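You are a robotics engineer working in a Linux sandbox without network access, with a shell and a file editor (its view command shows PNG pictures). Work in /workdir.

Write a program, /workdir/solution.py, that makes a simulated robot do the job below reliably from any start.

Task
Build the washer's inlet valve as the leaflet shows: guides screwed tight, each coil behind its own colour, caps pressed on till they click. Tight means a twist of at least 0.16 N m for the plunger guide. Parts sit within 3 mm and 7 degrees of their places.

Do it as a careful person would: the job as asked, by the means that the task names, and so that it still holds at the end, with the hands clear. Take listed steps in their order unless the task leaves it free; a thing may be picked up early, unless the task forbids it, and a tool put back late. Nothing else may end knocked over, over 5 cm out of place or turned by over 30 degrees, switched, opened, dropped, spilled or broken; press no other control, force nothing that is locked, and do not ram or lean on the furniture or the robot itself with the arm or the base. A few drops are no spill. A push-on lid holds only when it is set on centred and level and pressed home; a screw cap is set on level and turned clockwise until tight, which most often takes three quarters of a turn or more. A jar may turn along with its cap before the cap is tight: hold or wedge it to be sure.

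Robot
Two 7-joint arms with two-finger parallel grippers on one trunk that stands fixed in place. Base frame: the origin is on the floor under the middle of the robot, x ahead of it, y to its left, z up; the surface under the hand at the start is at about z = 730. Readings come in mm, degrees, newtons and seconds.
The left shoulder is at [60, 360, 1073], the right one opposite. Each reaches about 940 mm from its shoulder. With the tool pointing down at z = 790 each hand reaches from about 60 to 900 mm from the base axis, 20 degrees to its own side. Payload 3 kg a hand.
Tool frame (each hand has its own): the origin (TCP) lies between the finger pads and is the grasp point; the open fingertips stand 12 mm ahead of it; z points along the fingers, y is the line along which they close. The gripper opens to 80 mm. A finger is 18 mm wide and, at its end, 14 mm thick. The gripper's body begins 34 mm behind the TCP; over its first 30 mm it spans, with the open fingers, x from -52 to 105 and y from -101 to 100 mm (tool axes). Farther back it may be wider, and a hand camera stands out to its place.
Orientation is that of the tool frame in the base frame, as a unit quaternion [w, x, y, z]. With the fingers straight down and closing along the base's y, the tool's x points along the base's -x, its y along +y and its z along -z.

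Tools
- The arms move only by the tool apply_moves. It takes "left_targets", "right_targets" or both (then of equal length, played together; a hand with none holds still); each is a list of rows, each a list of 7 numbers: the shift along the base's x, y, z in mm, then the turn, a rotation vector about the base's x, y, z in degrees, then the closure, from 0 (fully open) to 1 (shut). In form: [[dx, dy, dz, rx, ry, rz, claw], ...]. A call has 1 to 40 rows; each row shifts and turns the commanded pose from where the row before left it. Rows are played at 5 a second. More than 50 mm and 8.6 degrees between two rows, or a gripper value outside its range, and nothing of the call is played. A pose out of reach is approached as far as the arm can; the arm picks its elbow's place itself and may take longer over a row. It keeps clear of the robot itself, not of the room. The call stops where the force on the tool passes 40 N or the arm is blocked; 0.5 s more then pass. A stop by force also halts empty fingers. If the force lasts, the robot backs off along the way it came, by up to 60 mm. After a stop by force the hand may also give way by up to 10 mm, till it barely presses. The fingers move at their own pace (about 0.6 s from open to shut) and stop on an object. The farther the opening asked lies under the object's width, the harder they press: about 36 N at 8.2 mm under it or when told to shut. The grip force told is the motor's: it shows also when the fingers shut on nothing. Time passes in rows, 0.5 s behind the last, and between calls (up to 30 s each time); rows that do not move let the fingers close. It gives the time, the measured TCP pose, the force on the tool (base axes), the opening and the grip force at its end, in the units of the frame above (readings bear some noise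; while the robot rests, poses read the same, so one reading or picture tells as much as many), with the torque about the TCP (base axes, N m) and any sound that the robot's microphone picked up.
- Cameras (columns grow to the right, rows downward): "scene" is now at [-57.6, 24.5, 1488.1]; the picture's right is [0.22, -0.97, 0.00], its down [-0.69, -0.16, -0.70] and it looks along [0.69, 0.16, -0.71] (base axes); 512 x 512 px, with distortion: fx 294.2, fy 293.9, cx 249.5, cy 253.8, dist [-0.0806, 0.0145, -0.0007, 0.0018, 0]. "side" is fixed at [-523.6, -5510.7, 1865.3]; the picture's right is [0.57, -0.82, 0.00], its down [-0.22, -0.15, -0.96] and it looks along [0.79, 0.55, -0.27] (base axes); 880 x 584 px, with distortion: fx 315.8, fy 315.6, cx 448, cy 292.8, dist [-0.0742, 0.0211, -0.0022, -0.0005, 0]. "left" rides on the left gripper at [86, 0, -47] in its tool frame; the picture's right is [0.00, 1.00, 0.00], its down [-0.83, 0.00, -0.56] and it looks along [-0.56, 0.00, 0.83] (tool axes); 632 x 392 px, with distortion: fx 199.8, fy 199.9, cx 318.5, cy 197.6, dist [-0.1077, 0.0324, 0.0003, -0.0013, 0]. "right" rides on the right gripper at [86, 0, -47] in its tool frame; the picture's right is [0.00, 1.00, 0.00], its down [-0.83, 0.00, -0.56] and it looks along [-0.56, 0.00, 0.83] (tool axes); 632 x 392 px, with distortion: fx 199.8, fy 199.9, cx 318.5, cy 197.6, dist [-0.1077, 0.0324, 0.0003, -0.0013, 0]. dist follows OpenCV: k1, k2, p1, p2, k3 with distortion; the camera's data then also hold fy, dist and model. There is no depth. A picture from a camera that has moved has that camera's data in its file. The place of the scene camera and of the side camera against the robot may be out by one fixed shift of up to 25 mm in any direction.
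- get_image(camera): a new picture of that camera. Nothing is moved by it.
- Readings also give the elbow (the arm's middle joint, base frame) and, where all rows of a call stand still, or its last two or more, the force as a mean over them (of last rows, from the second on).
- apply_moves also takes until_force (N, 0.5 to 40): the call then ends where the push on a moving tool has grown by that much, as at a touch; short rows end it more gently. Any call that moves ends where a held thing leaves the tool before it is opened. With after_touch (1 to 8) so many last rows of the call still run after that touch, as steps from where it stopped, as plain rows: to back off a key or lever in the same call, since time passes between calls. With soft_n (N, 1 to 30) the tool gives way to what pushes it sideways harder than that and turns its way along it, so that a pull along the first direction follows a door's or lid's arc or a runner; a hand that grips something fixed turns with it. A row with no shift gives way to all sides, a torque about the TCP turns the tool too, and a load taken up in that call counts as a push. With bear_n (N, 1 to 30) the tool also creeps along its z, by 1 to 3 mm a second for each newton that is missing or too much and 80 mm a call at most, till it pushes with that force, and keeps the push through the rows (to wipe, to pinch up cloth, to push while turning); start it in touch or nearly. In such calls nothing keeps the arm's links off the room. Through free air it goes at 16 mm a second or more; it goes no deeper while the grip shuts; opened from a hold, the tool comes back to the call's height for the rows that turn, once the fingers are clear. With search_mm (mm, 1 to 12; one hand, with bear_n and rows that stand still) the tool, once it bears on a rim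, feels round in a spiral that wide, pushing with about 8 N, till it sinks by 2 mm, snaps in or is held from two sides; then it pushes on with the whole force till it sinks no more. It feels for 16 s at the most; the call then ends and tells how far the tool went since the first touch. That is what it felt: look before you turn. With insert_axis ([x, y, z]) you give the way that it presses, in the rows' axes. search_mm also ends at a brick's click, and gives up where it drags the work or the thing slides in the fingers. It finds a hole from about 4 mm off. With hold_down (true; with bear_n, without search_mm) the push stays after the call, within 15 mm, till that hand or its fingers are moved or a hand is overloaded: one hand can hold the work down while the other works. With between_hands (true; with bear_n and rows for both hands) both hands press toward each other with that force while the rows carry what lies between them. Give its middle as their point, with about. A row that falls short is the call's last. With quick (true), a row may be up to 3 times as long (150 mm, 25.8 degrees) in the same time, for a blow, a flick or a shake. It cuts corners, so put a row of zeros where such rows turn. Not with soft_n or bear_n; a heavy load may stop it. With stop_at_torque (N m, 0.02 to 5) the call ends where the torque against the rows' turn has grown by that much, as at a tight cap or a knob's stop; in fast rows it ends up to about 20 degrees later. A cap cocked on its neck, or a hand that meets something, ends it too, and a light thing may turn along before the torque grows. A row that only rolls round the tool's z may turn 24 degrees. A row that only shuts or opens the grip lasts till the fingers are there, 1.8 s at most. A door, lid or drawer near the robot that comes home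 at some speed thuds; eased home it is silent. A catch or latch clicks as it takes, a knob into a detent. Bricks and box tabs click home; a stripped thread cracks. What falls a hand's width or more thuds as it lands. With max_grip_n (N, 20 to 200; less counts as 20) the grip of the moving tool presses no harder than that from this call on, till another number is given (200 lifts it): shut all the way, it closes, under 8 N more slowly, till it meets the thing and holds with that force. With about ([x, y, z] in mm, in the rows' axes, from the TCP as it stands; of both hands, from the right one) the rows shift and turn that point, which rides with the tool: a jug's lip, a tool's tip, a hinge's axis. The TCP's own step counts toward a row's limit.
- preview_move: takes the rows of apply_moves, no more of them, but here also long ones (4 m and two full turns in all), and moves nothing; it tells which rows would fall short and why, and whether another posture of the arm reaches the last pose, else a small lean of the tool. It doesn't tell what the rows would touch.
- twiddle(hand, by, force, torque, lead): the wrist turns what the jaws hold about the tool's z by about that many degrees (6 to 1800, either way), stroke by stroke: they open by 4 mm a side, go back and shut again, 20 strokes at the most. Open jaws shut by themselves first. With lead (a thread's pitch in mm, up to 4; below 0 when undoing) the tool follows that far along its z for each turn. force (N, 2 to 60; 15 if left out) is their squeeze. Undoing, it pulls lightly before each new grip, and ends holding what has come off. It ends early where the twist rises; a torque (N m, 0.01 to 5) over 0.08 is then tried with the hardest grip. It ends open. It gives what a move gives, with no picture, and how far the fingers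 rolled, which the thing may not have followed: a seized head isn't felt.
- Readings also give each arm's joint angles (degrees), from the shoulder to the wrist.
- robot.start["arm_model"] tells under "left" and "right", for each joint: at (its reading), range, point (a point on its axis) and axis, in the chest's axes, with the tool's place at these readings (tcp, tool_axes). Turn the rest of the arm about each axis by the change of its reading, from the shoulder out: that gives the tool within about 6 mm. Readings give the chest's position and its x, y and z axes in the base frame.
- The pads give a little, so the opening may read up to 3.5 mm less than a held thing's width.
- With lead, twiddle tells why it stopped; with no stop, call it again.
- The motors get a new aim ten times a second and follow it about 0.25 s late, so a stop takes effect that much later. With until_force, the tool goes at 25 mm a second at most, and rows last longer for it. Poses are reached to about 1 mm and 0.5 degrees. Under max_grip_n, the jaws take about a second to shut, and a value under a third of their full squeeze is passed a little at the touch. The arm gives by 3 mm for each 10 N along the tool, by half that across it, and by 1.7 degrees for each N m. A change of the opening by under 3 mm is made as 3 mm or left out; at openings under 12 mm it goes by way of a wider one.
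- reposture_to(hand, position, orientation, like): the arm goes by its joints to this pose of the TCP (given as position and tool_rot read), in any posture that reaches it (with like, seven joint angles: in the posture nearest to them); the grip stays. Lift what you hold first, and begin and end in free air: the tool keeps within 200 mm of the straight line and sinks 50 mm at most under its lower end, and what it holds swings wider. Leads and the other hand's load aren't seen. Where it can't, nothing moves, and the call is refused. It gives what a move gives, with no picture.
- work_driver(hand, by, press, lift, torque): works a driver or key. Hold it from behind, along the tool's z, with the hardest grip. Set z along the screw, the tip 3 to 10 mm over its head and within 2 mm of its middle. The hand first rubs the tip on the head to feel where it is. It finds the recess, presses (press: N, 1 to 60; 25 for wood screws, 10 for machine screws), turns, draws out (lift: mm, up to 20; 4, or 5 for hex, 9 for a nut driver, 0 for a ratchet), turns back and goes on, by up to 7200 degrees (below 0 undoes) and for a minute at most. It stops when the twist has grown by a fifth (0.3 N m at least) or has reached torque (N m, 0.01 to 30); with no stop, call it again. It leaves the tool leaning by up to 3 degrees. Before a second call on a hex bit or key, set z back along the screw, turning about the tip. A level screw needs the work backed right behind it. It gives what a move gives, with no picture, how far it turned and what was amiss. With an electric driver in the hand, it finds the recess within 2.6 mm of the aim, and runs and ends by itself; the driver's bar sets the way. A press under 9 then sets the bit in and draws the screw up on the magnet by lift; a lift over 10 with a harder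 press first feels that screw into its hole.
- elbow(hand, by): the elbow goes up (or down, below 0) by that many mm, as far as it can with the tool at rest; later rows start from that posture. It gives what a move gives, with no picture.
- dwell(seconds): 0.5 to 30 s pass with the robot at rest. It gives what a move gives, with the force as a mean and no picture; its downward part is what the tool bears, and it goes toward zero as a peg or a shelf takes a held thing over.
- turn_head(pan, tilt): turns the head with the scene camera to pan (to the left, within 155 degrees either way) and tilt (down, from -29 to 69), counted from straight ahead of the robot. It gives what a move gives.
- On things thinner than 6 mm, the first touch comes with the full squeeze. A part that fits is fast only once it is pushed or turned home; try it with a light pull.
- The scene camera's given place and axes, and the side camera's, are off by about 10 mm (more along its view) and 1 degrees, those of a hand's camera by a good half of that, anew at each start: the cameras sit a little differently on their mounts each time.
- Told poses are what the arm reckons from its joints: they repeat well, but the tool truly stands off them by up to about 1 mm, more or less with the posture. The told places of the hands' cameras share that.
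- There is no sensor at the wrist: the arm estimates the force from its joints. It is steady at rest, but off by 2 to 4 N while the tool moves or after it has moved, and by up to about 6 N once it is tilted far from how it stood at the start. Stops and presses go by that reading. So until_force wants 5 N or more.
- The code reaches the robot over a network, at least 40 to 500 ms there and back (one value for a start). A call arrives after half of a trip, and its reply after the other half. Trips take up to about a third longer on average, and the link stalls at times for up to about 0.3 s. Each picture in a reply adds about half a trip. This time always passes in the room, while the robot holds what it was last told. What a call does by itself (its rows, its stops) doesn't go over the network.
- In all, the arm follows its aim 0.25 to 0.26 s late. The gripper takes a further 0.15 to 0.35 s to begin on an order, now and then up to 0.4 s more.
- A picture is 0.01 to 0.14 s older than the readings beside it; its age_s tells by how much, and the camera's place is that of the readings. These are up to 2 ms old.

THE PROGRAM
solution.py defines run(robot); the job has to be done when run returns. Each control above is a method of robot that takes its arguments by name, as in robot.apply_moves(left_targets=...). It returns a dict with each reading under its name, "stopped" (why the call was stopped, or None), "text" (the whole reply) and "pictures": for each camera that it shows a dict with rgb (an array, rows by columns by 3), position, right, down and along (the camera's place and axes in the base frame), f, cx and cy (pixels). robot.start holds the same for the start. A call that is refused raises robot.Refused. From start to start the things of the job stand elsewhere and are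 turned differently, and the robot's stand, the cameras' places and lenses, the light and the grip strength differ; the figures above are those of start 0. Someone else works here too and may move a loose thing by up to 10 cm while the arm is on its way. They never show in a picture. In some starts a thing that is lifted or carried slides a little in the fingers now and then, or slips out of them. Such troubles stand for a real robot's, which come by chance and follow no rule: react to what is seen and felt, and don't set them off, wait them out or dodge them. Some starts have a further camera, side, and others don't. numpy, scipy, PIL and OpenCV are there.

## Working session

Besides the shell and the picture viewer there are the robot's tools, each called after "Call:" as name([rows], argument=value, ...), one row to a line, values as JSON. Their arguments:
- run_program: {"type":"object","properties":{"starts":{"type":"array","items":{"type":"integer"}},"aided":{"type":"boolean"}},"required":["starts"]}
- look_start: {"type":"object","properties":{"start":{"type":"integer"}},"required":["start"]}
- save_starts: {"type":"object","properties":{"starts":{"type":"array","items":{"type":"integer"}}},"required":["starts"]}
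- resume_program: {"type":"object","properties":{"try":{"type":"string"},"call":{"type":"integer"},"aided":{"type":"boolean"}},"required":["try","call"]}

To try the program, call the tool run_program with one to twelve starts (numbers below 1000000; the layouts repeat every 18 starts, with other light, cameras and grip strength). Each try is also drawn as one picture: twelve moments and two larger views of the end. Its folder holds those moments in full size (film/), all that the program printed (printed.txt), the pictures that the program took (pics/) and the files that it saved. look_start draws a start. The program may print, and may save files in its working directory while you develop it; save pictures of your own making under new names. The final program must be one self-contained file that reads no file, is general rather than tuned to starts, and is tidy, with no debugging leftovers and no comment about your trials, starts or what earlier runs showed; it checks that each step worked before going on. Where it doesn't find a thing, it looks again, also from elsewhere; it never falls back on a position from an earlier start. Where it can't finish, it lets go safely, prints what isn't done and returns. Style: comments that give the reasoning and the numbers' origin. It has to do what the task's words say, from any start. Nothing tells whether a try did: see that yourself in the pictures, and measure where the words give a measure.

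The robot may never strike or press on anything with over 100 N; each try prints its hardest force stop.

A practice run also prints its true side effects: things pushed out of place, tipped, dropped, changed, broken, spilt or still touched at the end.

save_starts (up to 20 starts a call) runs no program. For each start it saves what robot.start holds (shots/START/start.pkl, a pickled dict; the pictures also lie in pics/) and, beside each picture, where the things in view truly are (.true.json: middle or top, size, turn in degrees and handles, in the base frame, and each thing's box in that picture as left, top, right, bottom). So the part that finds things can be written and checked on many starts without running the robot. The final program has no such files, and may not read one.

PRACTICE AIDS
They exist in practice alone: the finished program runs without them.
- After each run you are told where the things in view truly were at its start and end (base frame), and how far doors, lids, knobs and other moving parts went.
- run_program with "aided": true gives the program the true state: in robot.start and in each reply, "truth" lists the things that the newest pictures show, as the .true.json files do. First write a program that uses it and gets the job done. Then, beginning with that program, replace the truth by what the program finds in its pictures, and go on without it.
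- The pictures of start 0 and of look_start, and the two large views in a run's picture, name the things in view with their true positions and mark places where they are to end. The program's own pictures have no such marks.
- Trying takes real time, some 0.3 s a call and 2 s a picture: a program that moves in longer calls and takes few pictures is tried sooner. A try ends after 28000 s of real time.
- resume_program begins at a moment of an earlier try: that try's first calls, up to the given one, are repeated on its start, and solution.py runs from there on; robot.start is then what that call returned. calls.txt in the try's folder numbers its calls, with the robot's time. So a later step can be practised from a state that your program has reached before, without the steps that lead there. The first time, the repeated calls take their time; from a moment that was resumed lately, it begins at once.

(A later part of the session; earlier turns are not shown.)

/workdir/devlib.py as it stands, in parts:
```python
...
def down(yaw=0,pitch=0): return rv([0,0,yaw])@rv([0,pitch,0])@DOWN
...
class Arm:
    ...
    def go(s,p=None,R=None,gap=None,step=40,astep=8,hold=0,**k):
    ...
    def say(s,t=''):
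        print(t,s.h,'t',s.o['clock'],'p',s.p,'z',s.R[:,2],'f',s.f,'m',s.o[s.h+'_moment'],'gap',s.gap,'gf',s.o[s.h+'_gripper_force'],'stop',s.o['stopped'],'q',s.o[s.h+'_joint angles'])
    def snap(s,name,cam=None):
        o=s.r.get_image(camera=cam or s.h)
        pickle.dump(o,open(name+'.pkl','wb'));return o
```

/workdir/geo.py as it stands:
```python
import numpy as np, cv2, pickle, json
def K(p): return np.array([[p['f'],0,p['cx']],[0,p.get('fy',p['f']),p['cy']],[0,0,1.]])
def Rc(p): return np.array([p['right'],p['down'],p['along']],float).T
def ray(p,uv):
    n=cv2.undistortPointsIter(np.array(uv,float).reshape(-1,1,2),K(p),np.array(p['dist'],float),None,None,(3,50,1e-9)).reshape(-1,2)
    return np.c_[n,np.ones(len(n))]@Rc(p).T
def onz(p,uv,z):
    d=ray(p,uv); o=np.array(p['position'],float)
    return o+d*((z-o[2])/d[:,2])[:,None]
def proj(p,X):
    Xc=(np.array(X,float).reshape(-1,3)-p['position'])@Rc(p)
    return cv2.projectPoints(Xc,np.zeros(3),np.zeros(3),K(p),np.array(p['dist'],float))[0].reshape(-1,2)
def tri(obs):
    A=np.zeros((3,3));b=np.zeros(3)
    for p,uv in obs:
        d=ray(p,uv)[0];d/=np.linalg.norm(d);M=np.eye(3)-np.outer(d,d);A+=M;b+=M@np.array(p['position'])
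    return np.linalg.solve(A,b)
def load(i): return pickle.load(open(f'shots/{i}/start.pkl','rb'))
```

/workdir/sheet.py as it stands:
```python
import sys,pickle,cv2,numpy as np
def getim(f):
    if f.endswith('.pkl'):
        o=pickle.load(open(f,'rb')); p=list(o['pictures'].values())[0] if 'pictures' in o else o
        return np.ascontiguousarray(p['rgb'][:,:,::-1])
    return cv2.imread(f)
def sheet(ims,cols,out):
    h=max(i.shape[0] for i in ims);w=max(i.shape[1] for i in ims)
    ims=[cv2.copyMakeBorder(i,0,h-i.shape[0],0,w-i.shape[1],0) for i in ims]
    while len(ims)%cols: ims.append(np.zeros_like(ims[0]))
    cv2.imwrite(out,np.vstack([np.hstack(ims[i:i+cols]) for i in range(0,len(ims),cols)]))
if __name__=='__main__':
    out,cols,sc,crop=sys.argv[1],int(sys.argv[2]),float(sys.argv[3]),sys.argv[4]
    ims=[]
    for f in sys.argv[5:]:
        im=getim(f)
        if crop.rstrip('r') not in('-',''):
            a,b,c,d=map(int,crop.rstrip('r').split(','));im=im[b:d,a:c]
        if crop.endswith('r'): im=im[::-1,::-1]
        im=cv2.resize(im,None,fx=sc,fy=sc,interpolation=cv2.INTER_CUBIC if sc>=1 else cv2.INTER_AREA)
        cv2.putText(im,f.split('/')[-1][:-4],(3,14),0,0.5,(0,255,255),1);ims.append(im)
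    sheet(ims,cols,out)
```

View /workdir/tmp/a.png

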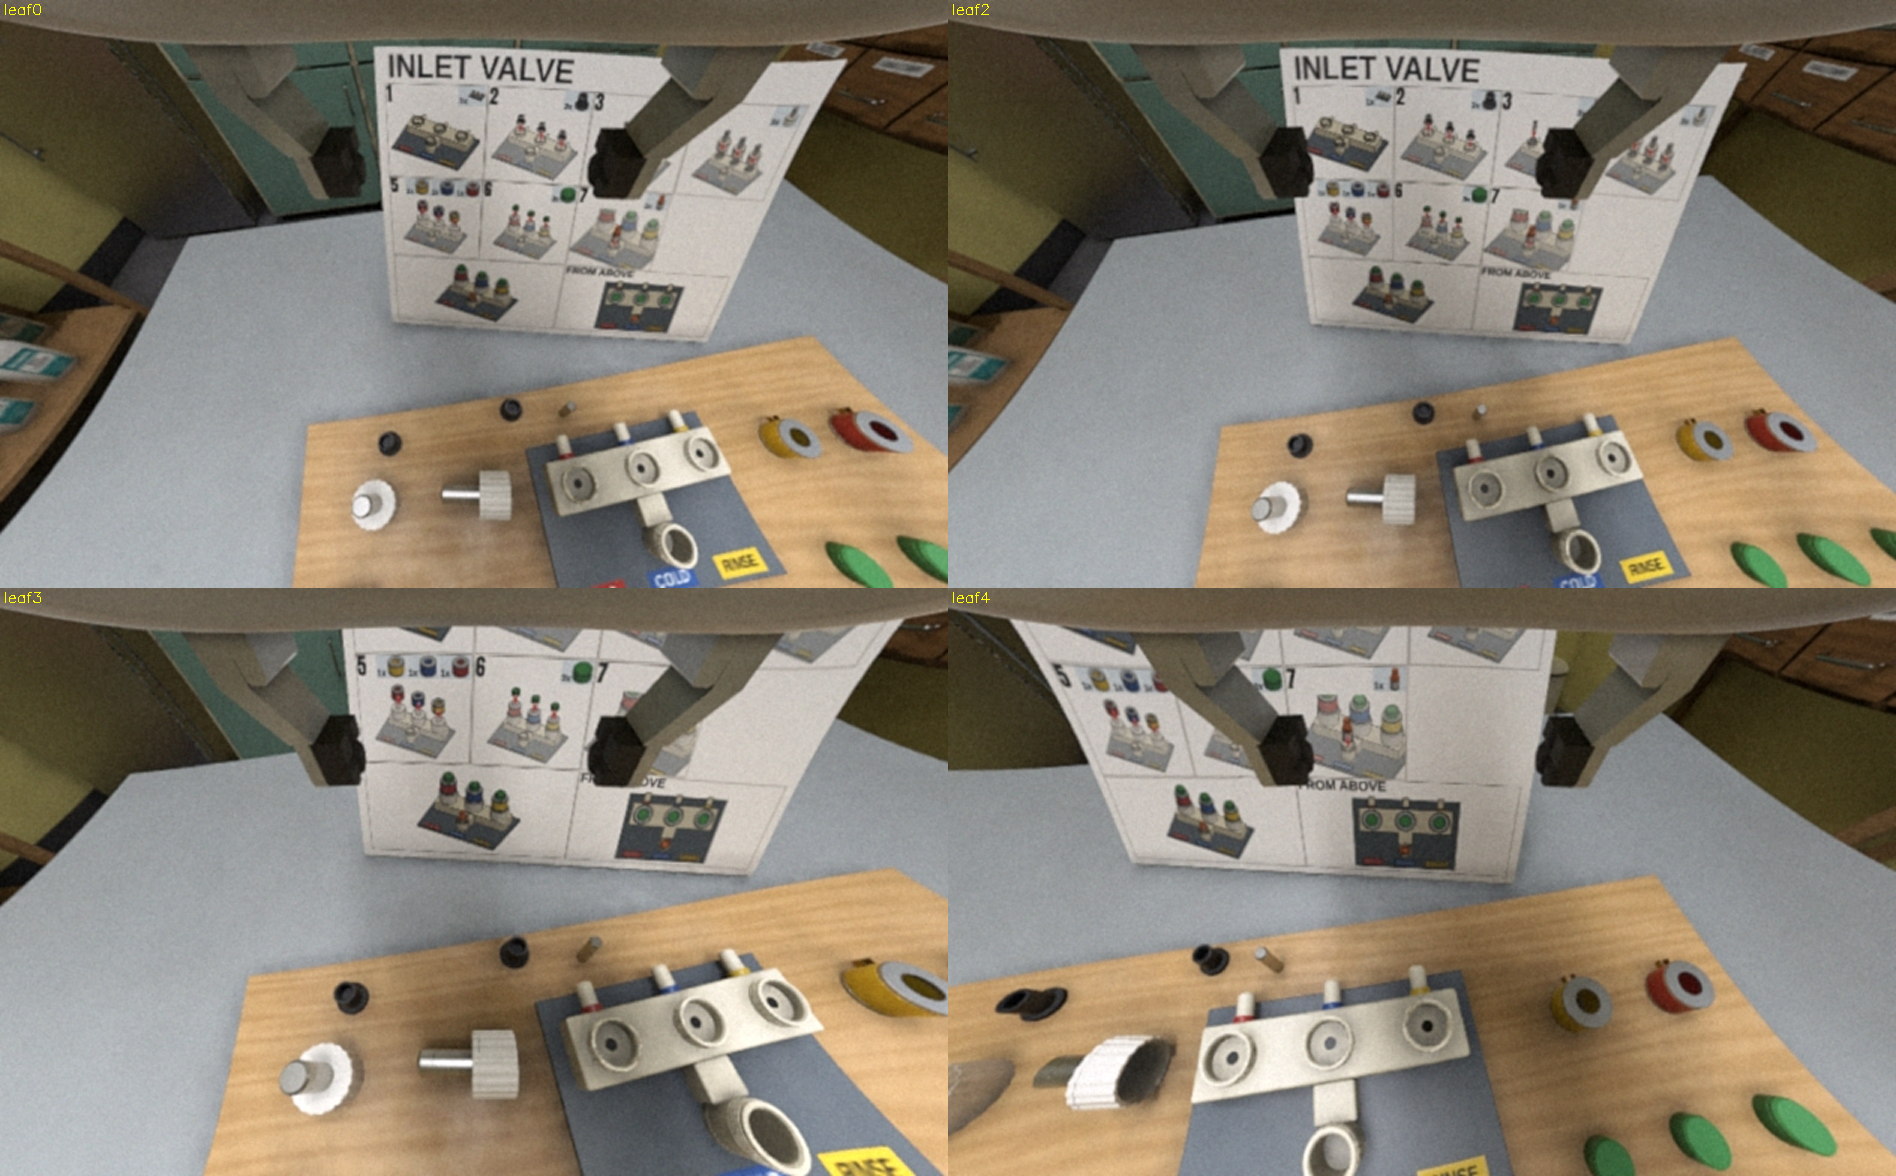

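View /workdir/tmp/b.png

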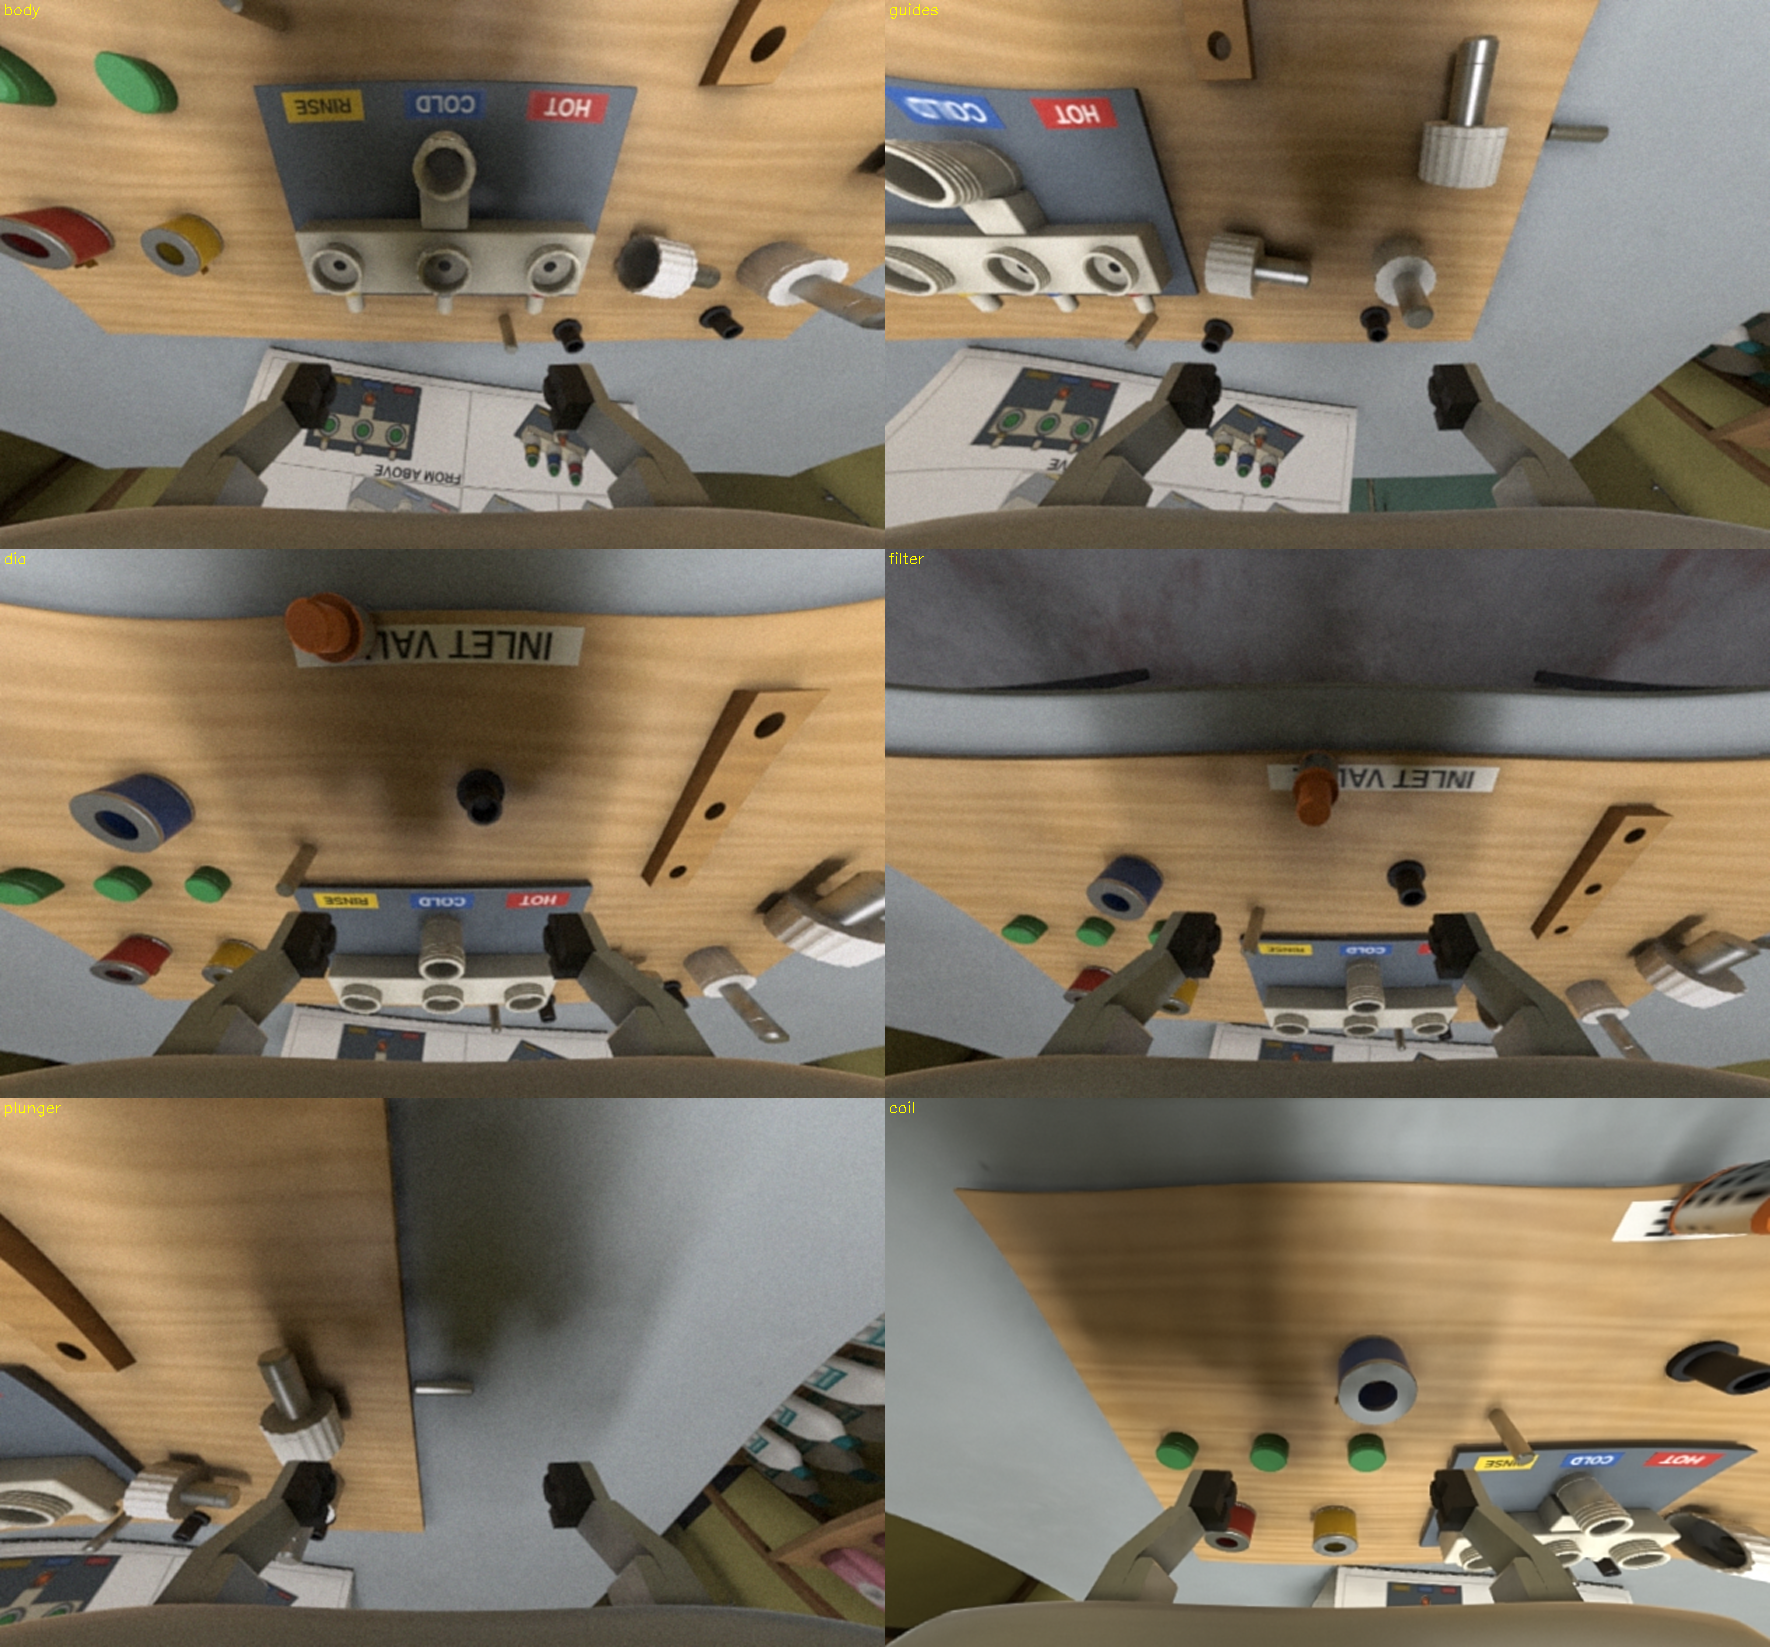

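View /workdir/runs/003_start0/film.png

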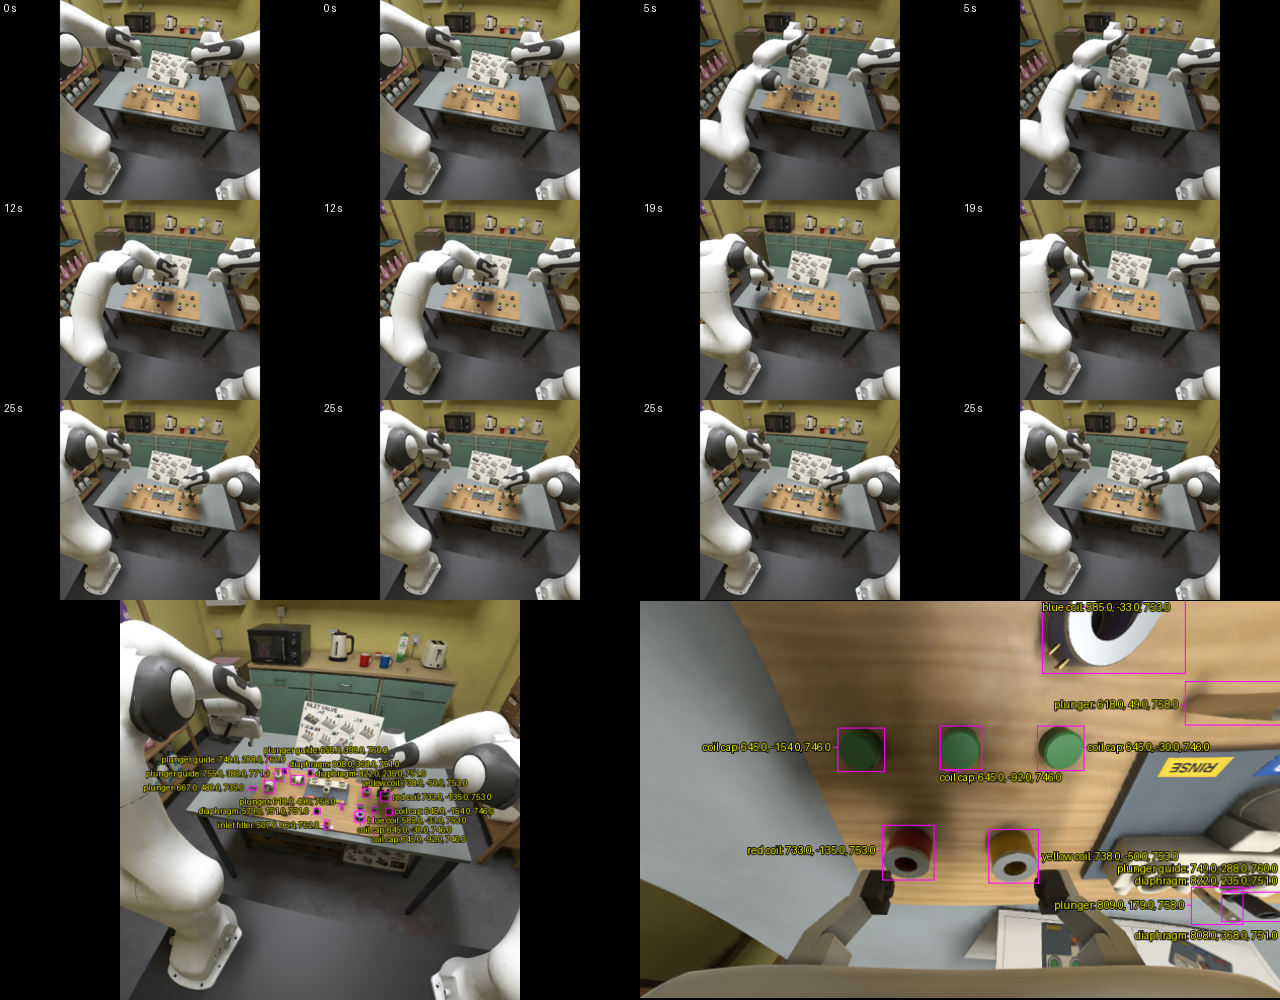

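```bash
cd /workdir; python3 -c "
from geo import *
np.set_printoptions(precision=1,suppress=True)
s=load(16);P=s['pictures']
print(onz(P['right'],[(277,1014-784),(423,1014-784)],731))
L=lambda n:pickle.load(open('runs/003_start0/'+n+'.pkl','rb'))
print(L('leaf0')['pictures']['left'].keys(), L('leaf0')['truth'])
a=L('leaf0')['pictures']['left']
f=lambda x,y:(631-x/1.5,391-y/1.5)
B=onz(a,[f(393,322),f(708,343)],731);print(B)
for uv,b in ((f(375,47),B[0]),(f(848,58),B[1])):
    d=ray(a,uv)[0];e=(B[1]-B[0]);t=((b-a['position'])@e)/(d@e);X=a['position']+t*d;print(X,np.linalg.norm(X-b))
"

```

```text
[[ 709.8 -152.1  731. ]
 [ 713.6  263.8  731. ]]
dict_keys(['position', 'right', 'down', 'along', 'f', 'cx', 'cy', 'fy', 'dist', 'model', 'age_s', 'rgb']) [{'name': 'diaphragm', 'centre': [579.0, 151.0, 751.0], 'size': [25.0, 25.0, 22.0], 'yaw': -98.0, 'tilt': 0, 'foot_top_z': [740.0, 762.0]}, {'name': 'plunger', 'centre': [809.0, 179.0, 758.0], 'size': [10.0, 10.0, 36.0], 'yaw': 85.0, 'tilt': 0, 'foot_top_z': [740.0, 776.0]}, {'name': 'red coil', 'centre': [733.0, -135.0, 753.0], 'size': [36.0, 41.0, 26.0], 'yaw': -90.0, 'tilt': 0, 'foot_top_z': [740.0, 766.0]}, {'name': 'diaphragm', 'centre': [822.0, 235.0, 751.0], 'size': [25.0, 25.0, 22.0], 'yaw': -23.0, 'tilt': 0, 'foot_top_z': [740.0, 762.0]}, {'name': 'plunger', 'centre': [618.0, 49.0, 758.0], 'size': [10.0, 10.0, 36.0], 'yaw': -148.0, 'tilt': 0, 'foot_top_z': [740.0, 776.0]}, {'name': 'blue coil', 'centre': [585.0, -33.0, 753.0], 'size': [36.0, 41.0, 26.0], 'yaw': -135.0, 'tilt': 0, 'foot_top_z': [740.0, 766.0]}, {'name': 'diaphragm', 'centre': [808.0, 368.0, 751.0], 'size': [25.0, 25.0, 22.0], 'yaw': -174.0, 'tilt': 0, 'foot_top_z': [740.0, 762.0]}, {'name': 'plunger', 'centre': [667.0, 480.0, 735.0], 'size': [10.0, 10.0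, 36.0], 'yaw': -1.0, 'tilt': 90, 'foot_top_z': [728.0, 742.0]}, {'name': 'yellow coil', 'centre': [738.0, -50.0, 753.0], 'size': [36.0, 41.0, 26.0], 'yaw': -90.0, 'tilt': 0, 'foot_top_z': [740.0, 766.0]}, {'name': 'inlet filter', 'centre': [507.0, 96.0, 762.0], 'size': [20.0, 20.0, 44.0], 'yaw': -33.0, 'tilt': 0, 'foot_top_z': [740.0, 784.0]}, {'name': 'plunger guide', 'centre': [749.0, 288.0, 760.0], 'size': [40.0, 40.0, 62.0], 'yaw': 79.0, 'tilt': 90, 'foot_top_z': [740.0, 780.0]}, {'name': 'coil cap', 'centre': [645.0, -30.0, 746.0], 'size': [24.0, 24.0, 13.0], 'yaw': -90.0, 'tilt': 0, 'foot_top_z': [740.0, 753.0]}, {'name': 'plunger guide', 'centre': [755.0, 380.0, 771.0], 'size': [40.0, 40.0, 62.0], 'yaw': -90.0, 'tilt': 0, 'foot_top_z': [740.0, 802.0]}, {'name': 'coil cap', 'centre': [645.0, -92.0, 746.0], 'size': [24.0, 24.0, 13.0], 'yaw': -90.0, 'tilt': 0, 'foot_top_z': [740.0, 753.0]}, {'name': 'plunger guide', 'centre': [659.0, 399.0, 760.0], 'size': [40.0, 40.0, 62.0], 'yaw': -178.0, 'tilt': 90, 'foot_top_z': [740.0, 780.0]}, {'name': 'coil cap', 'centre': [645.0, -154.0, 746.0], 'size': [24.0, 24.0, 13.0], 'yaw': -90.0, 'tilt': 0, 'foot_top_z': [740.0, 753.0]}]
[[957.9 358.9 731. ]
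 [857.7 -46.  731. ]]
[1102.3  323.1  990.6] 299.2582615951303
[1005.3  -82.5  989.7] 300.1474538749869
```

```bash
cd /workdir; cat > body.py <<'EOF'
def run(robot):
    L=Arm(robot,'left');R=Arm(robot,'right')
    R.go([450,-300,1050])
    up=np.array([.5,0,.866]);n=np.array([-.866,0,.5])
    Rt=down(0,-35)
    L.go([600,200,1000],Rt)
    k=0
    for s,ys in ((290,(200,100,0,-100)),(215,(-100,0,100,200)),(150,(160,-50))):
        for y in ys:
            p=np.array([712,y,731])+up*s+n*50
            L.go(p,Rt);L.say();L.snap(f'leaf{k}');k+=1
    L.go([600,200,1000],down())
EOF
cat devlib.py body.py > solution.py
```

```text
(no output)
```

Call:
run_program(starts=[16], aided=true)

```text
start 16: the program ran to its end; ended at 25 s after 23 calls; force stops 0; side effects: none; picture: runs/004_start16/film.png
truly, at the start (base frame, mm): diaphragm middle [370.0, 306.0, 751.0], turned 86.0 degrees; plunger middle [498.0, 359.0, 758.0], turned 75.0 degrees; red coil middle [600.0, -251.0, 753.0], turned -83.0 degrees; diaphragm middle [442.0, 8.0, 751.0], turned 169.0 degrees; plunger middle [339.0, -106.0, 748.0], turned 131.0 degrees; blue coil middle [413.0, -140.0, 753.0], turned -90.0 degrees; diaphragm middle [427.0, 348.0, 751.0], turned 53.0 degrees; plunger middle [667.0, -55.0, 758.0], turned 27.0 degrees; yellow coil middle [588.0, -150.0, 753.0], turned -90.0 degrees; inlet filter middle [371.0, 66.0, 762.0], turned -167.0 degrees; plunger guide middle [590.0, 200.0, 771.0], turned -90.0 degrees; coil cap middle [495.0, -130.0, 746.0], turned -90.0 degrees; plunger guide middle [605.0, 280.0, 771.0], turned -90.0 degrees; coil cap middle [490.0, -207.0, 746.0], turned -10.0 degrees; plunger guide middle [500.0, 268.0, 760.0], turned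 -143.0 degrees; coil cap middle [495.0, -254.0, 746.0], turned -90.0 degrees
truly, at the end (base frame, mm): diaphragm middle [370.0, 306.0, 751.0], turned 86.0 degrees; plunger middle [498.0, 359.0, 758.0], turned 75.0 degrees; red coil middle [600.0, -251.0, 753.0], turned -83.0 degrees; diaphragm middle [442.0, 8.0, 751.0], turned 169.0 degrees; plunger middle [339.0, -106.0, 748.0], turned 131.0 degrees; blue coil middle [413.0, -140.0, 753.0], turned -90.0 degrees; diaphragm middle [427.0, 348.0, 751.0], turned 53.0 degrees; plunger middle [667.0, -55.0, 758.0], turned 27.0 degrees; yellow coil middle [588.0, -150.0, 753.0], turned -90.0 degrees; inlet filter middle [371.0, 66.0, 762.0], turned -167.0 degrees; plunger guide middle [590.0, 200.0, 771.0], turned -90.0 degrees; coil cap middle [495.0, -130.0, 746.0], turned -90.0 degrees; plunger guide middle [605.0, 280.0, 771.0], turned -90.0 degrees; coil cap middle [490.0, -207.0, 746.0], turned -10.0 degrees; plunger guide middle [500.0, 268.0, 760.0], turned -143.0 degrees; coil cap middle [495.0, -254.0, 746.0], turned -90.0 degrees
 left t 6.0 p [ 813.1  201.  1006.8] z [ 0.57 -0.01 -0.82] f [-0.8  0.6  3.4] m [-0.29, 0.11, 0.15] gap 80.0 gf 0.0 stop None q [-7.6, 32.6, 21.7, 95.8, -41.7, 23.4, 41.6]
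 left t 7.7 p [ 814.2  100.5 1006.9] z [ 0.58  0.01 -0.82] f [-0.7  0.7  1.1] m [-0.29, 0.1, 0.07] gap 80.0 gf 0.1 stop None q [4.4, 37.1, 18.6, 86.9, -44.8, 29.9, 50.6]
 left t 9.4 p [ 813.1   -0.8 1006.6] z [ 0.57  0.   -0.82] f [0.3 0.  3.5] m [-0.05, 0.19, -0.08] gap 80.0 gf 0.0 stop None q [13.7, 45.5, 19.5, 72.3, -46.5, 39.0, 54.6]
 left t 11.2 p [ 814.5  -99.1 1008.5] z [ 0.57 -0.   -0.82] f [-0.3  0.7  1.5] m [-0.27, -0.01, 0.13] gap 80.0 gf 0.1 stop None q [26.0, 61.6, 18.7, 43.1, -43.7, 52.0, 50.9]
 left t 12.8 p [ 775.7 -101.3  941.5] z [ 0.58 -0.   -0.82] f [-1.1  1.8  3.9] m [-0.12, 0.19, 0.1] gap 80.0 gf 0.0 stop None q [25.5, 54.6, 15.0, 64.2, -48.9, 40.2, 63.4]
 left t 14.7 p [776.1   0.8 942.3] z [ 0.57  0.   -0.82] f [-0.8  0.5  3.6] m [-0.1, 0.01, 0.15] gap 80.0 gf 0.0 stop None q [15.2, 43.4, 15.5, 83.9, -52.7, 30.7, 64.3]
 left t 16.5 p [777.   98.6 942.6] z [ 0.58 -0.   -0.82] f [-0.7  0.3  1.4] m [-0.08, -0.1, 0.15] gap 80.0 gf 0.1 stop None q [7.1, 36.4, 13.7, 96.2, -52.9, 21.4, 61.5]
 left t 18.2 p [774.9 200.5 942.6] z [ 0.57 -0.01 -0.82] f [-0.1 -0.4  4.1] m [-0.16, 0.35, 0.27] gap 80.0 gf 0.1 stop None q [-4.0, 32.2, 15.4, 104.5, -52.1, 14.6, 53.7]
 left t 19.9 p [744.5 160.4 885.1] z [ 0.57  0.01 -0.82] f [-0.7  0.7  3.1] m [-0.35, -0.07, -0.01] gap 80.0 gf 0.0 stop None q [7.9, 35.1, 5.0, 105.8, -64.0, 10.9, 71.9]
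 left t 22.3 p [744.  -49.6 884.6] z [ 0.57  0.   -0.82] f [-2.   0.6  4.7] m [-0.08, 0.02, 0.21] gap 80.0 gf 0.2 stop None q [22.5, 48.2, 11.8, 82.7, -57.3, 29.4, 74.2]
```

```bash
cd /workdir; R=runs/004_start16; python3 sheet.py tmp/a.png 2 3 160,40,480,270r $R/leaf7.pkl $R/leaf6.pkl $R/leaf8.pkl $R/leaf9.pkl;  python3 sheet.py tmp/b.png 2 3 160,60,480,290r $R/leaf0.pkl $R/leaf1.pkl $R/leaf2.pkl $R/leaf5.pkl
```

```text
(no output)
```

View /workdir/tmp/a.png

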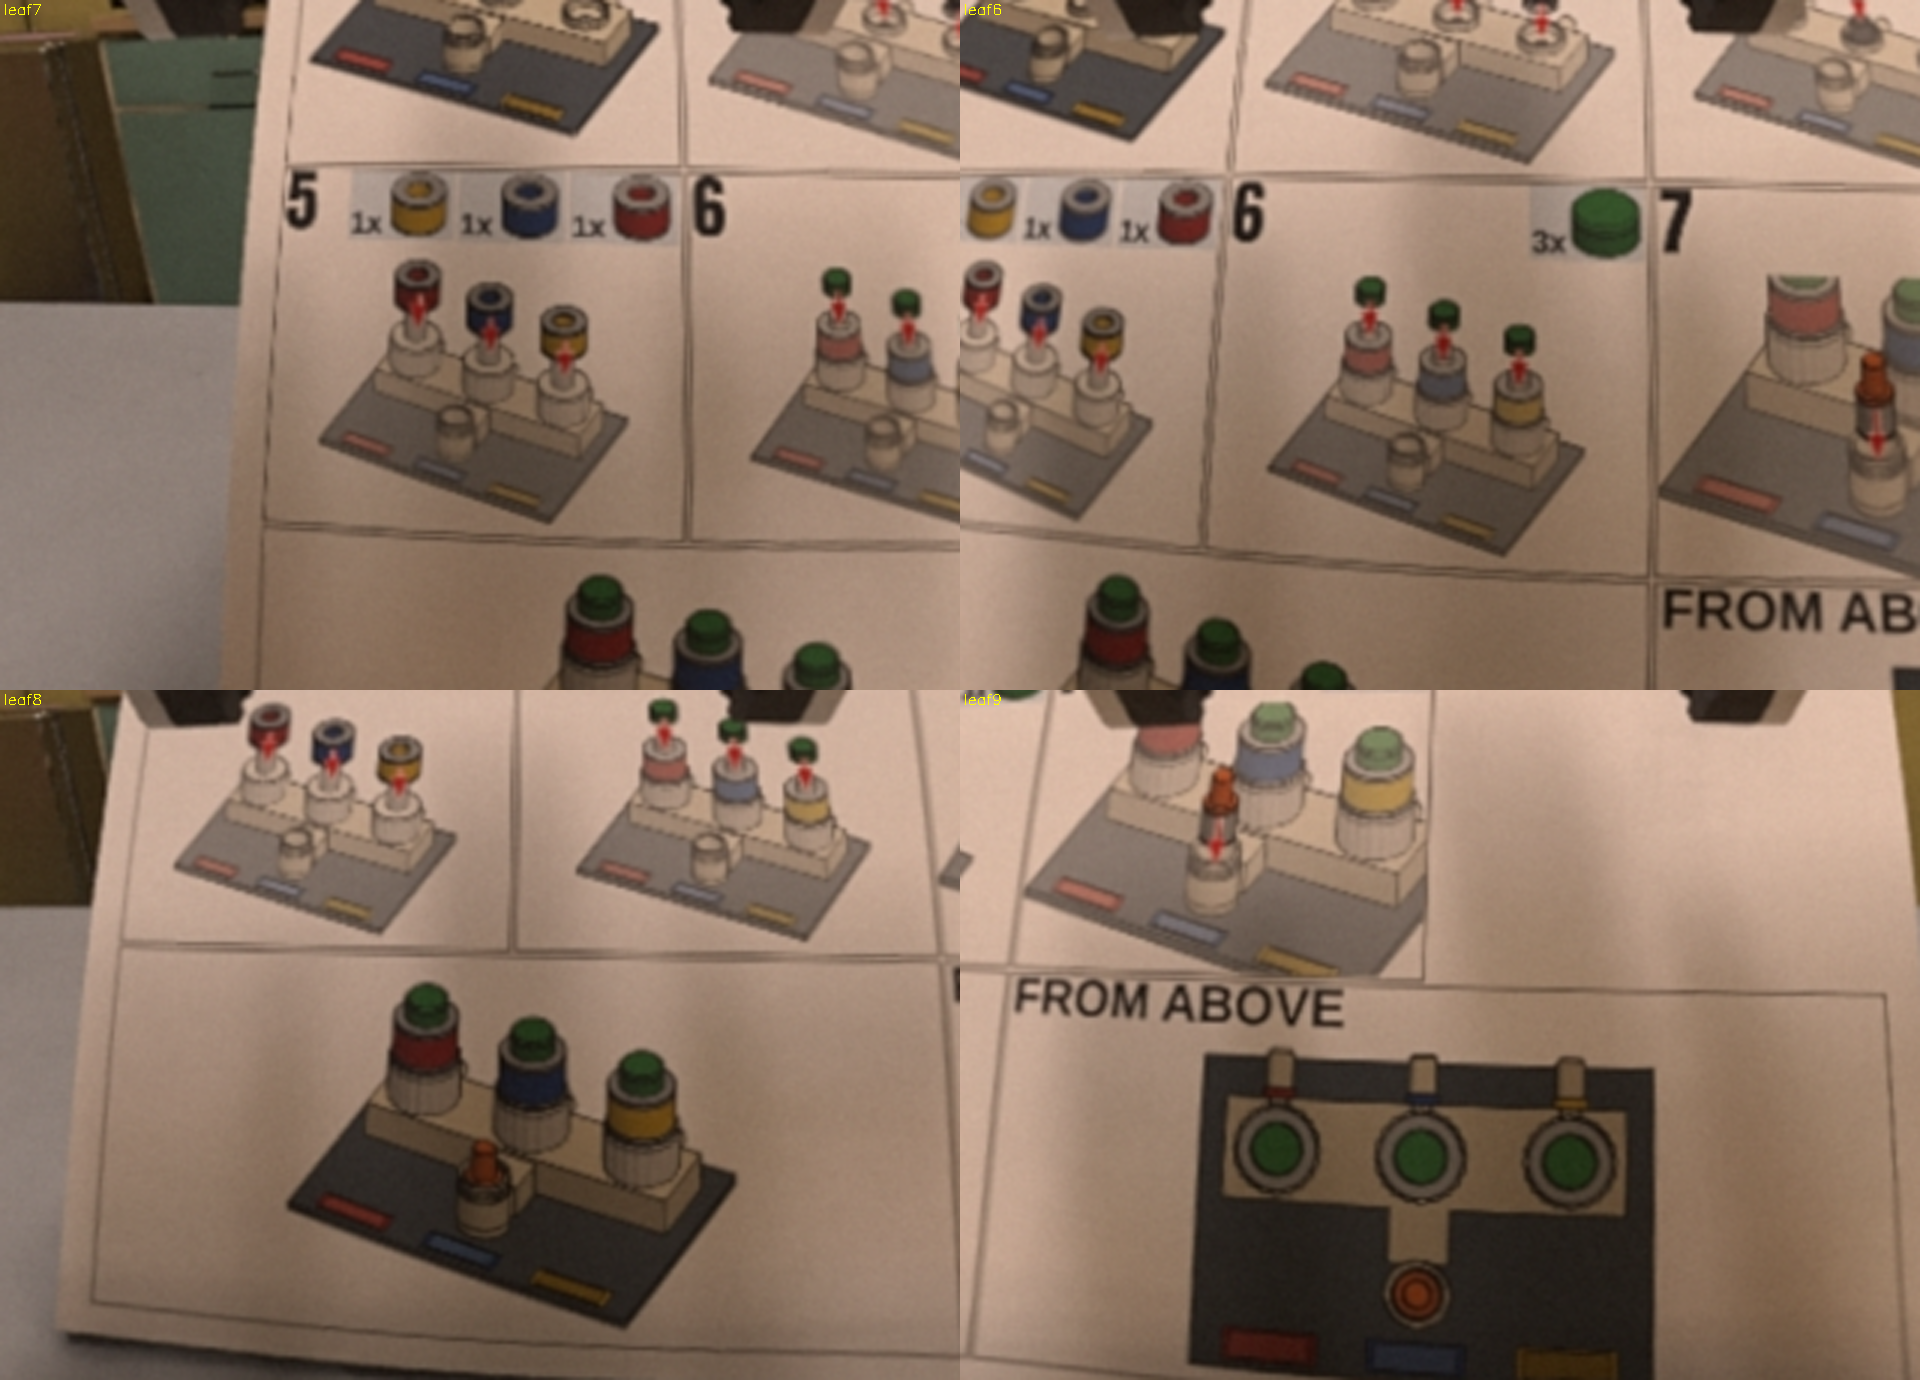

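View /workdir/tmp/b.png

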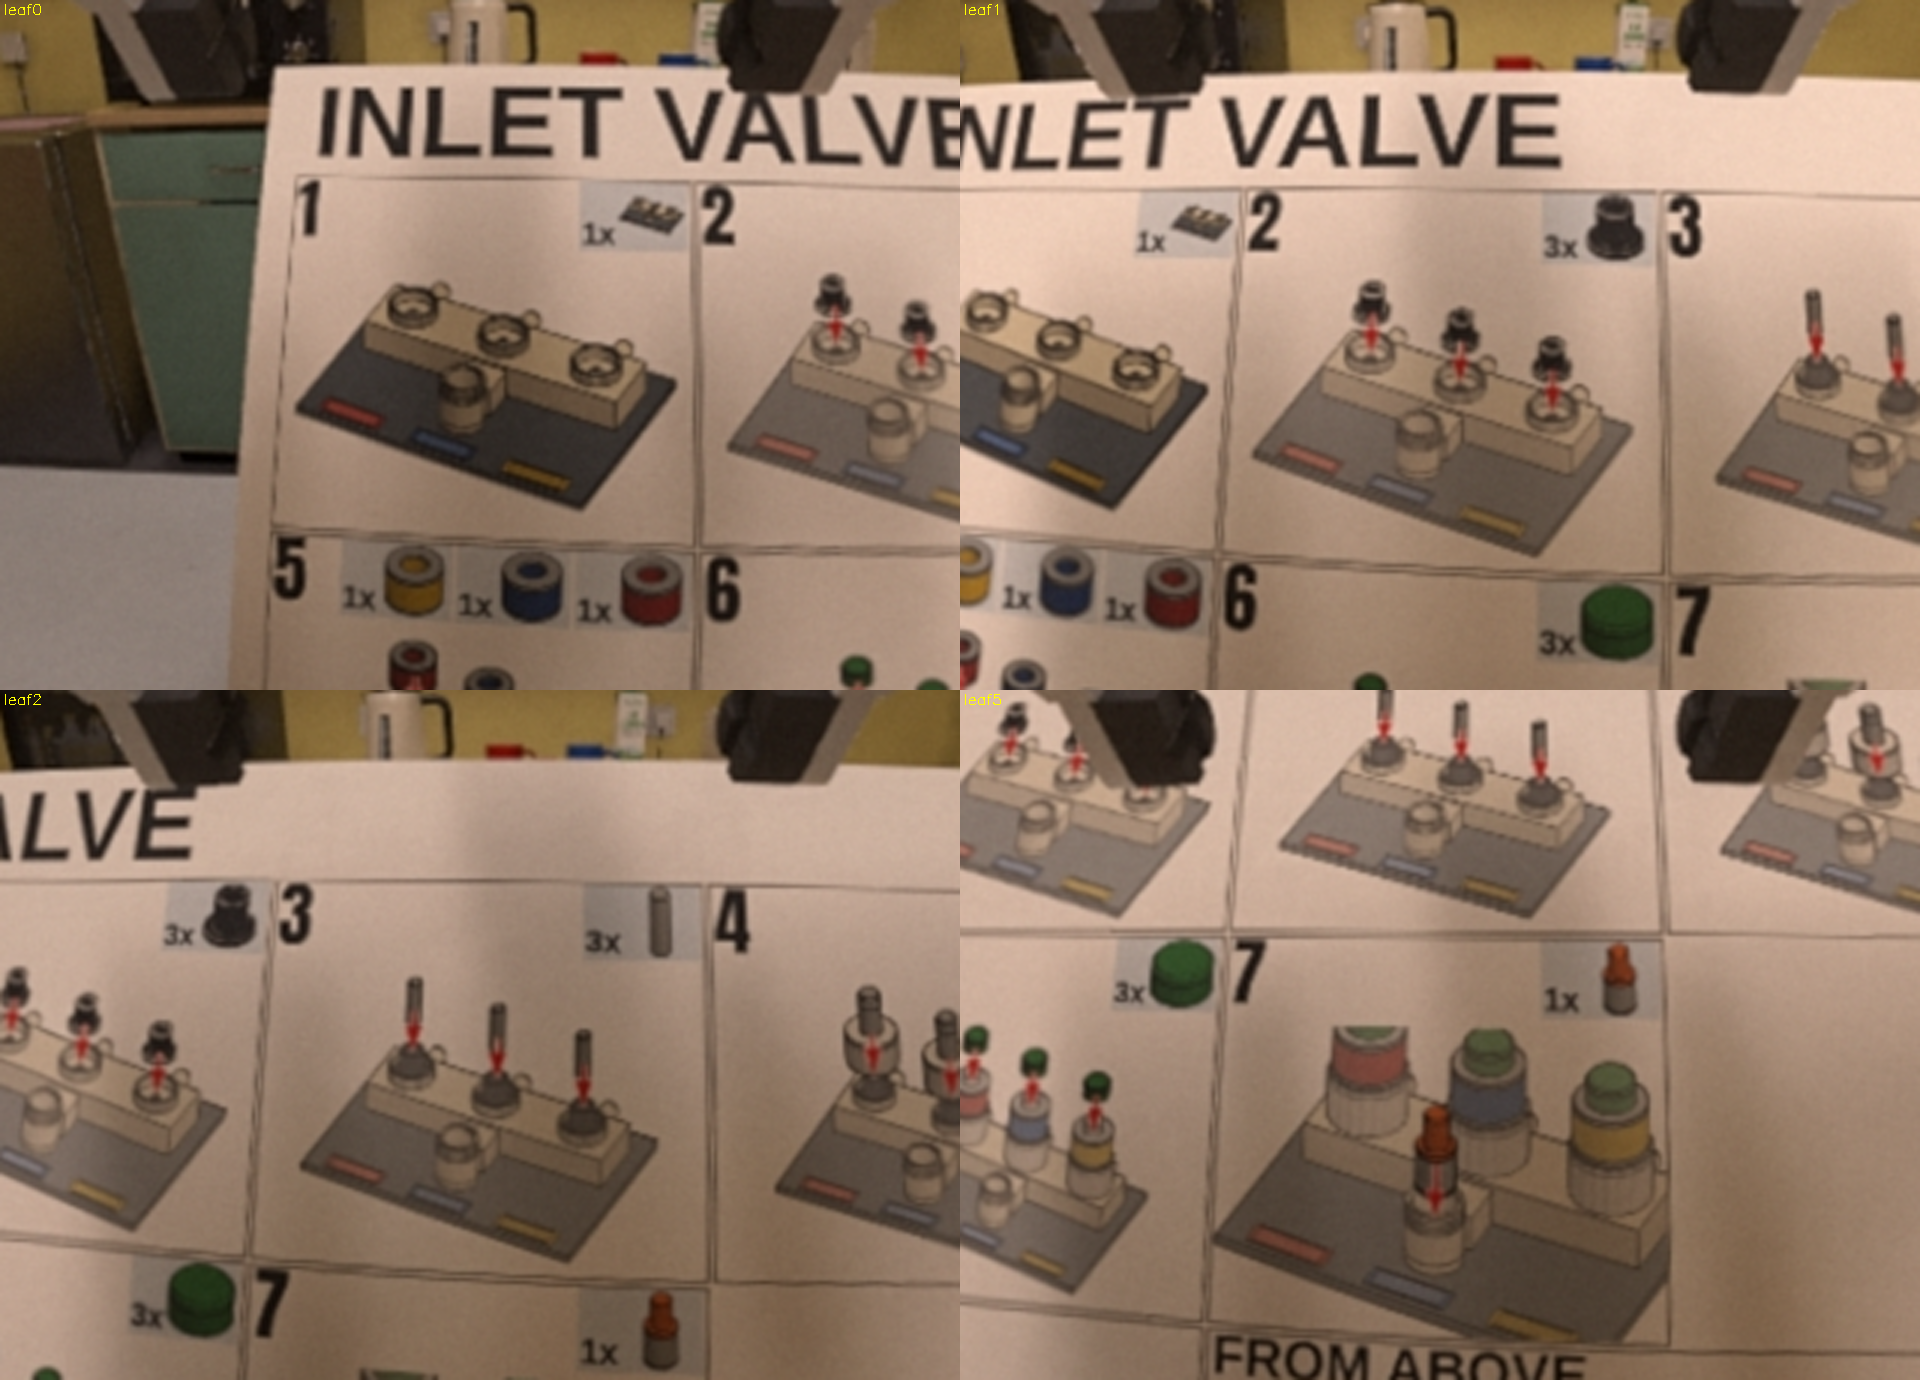

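```bash
cd /workdir; cat >> devlib.py <<'EOF'
def camlook(target,dist,yaw,pitch=0,uv=(0,0)):
    """tool pose such that target lies on the camera's axis at dist (uv: offset angles right/down deg)"""
    R=down(yaw,pitch)
    al=np.array([-.562,0,.827]);dn=np.array([-.827,0,-.562]);rt=np.array([0,1.,0])
    d=al+np.tan(np.radians(uv[0]))*rt+np.tan(np.radians(uv[1]))*dn;d/=np.linalg.norm(d)
    return np.array(target,float)-R@(np.array([86,0,-47.])+dist*d),R
def snap2(A,name):
    o=A.r.get_image(camera=A.h);o['read']={k:v for k,v in A.o.items() if k not in('pictures','text')}
    pickle.dump(o,open(name+'.pkl','wb'));return o
EOF
cat > body.py <<'EOF'
def run(robot):
    L=Arm(robot,'left');R=Arm(robot,'right')
    L.go([450,400,1000])
    c=np.array([640,30,765.])
    k=0
    for g in (80,50,25,0):
        R.go([594,-250,1000],down(),gap=g,hold=5);snap2(R,f'fing{g}');R.say()
    R.go(gap=80,hold=5)
    for yaw,dist,up in ((0,230,-25),(0,150,-25),(0,170,0),(45,170,0),(90,170,0),(90,160,-25),(135,170,0),(180,170,0),(180,160,-25),(90,230,-25),(-45,170,0),(-90,170,0),(-90,160,-25)):
        p,Q=camlook(c,dist,yaw,0,(0,up))
        if abs(yaw-R.__dict__.get('yaw',0))>100: R.go(R.p+[0,0,30],down((yaw+R.yaw)/2))
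        R.yaw=yaw
        R.go(p,Q,hold=1);R.say(f'b{k}');snap2(R,f'b{k}');k+=1
    R.go([600,-100,900],down())
    for nm,c in (('dia',(461,-25,751)),('fil',(413,-53,762)),('coil',(443,-207,753)),('cap',(545,-242,746)),('plu',(703,131,758))):
        for j,(yaw,dist,up) in enumerate(((0,150,0),(60,130,-20),(-60,150,10)) if nm!='plu' else ((30,150,0),(60,130,-20))):
            p,Q=camlook(c,dist,yaw,0,(0,up));p[2]=max(p[2],815 if nm=='plu' else 802)
            R.go([*R.p[:2],840]);R.go([*p[:2],840],Q);R.go(p,Q,hold=1);snap2(R,f'{nm}{j}')
    R.go([*R.p[:2],900]);R.go([450,-350,1000],down())
    for nm,c in (('gui',(540,265,771)),('lgui',(641,175,760)),('lplu',(453,329,735)),('rack',(490,180,755))):
        for j,(yaw,dist,up) in enumerate(((0,150,0),(60,130,-20),(-70,150,10))):
            p,Q=camlook(c,dist,yaw,0,(0,up));p[2]=max(p[2],820 if nm!='lplu' else 780)
            L.go([*L.p[:2],850]);L.go([*p[:2],850],Q);L.go(p,Q,hold=1);snap2(L,f'{nm}{j}')
    L.go([*L.p[:2],900])
EOF
cat devlib.py body.py > solution.py
```

```text
(no output)
```

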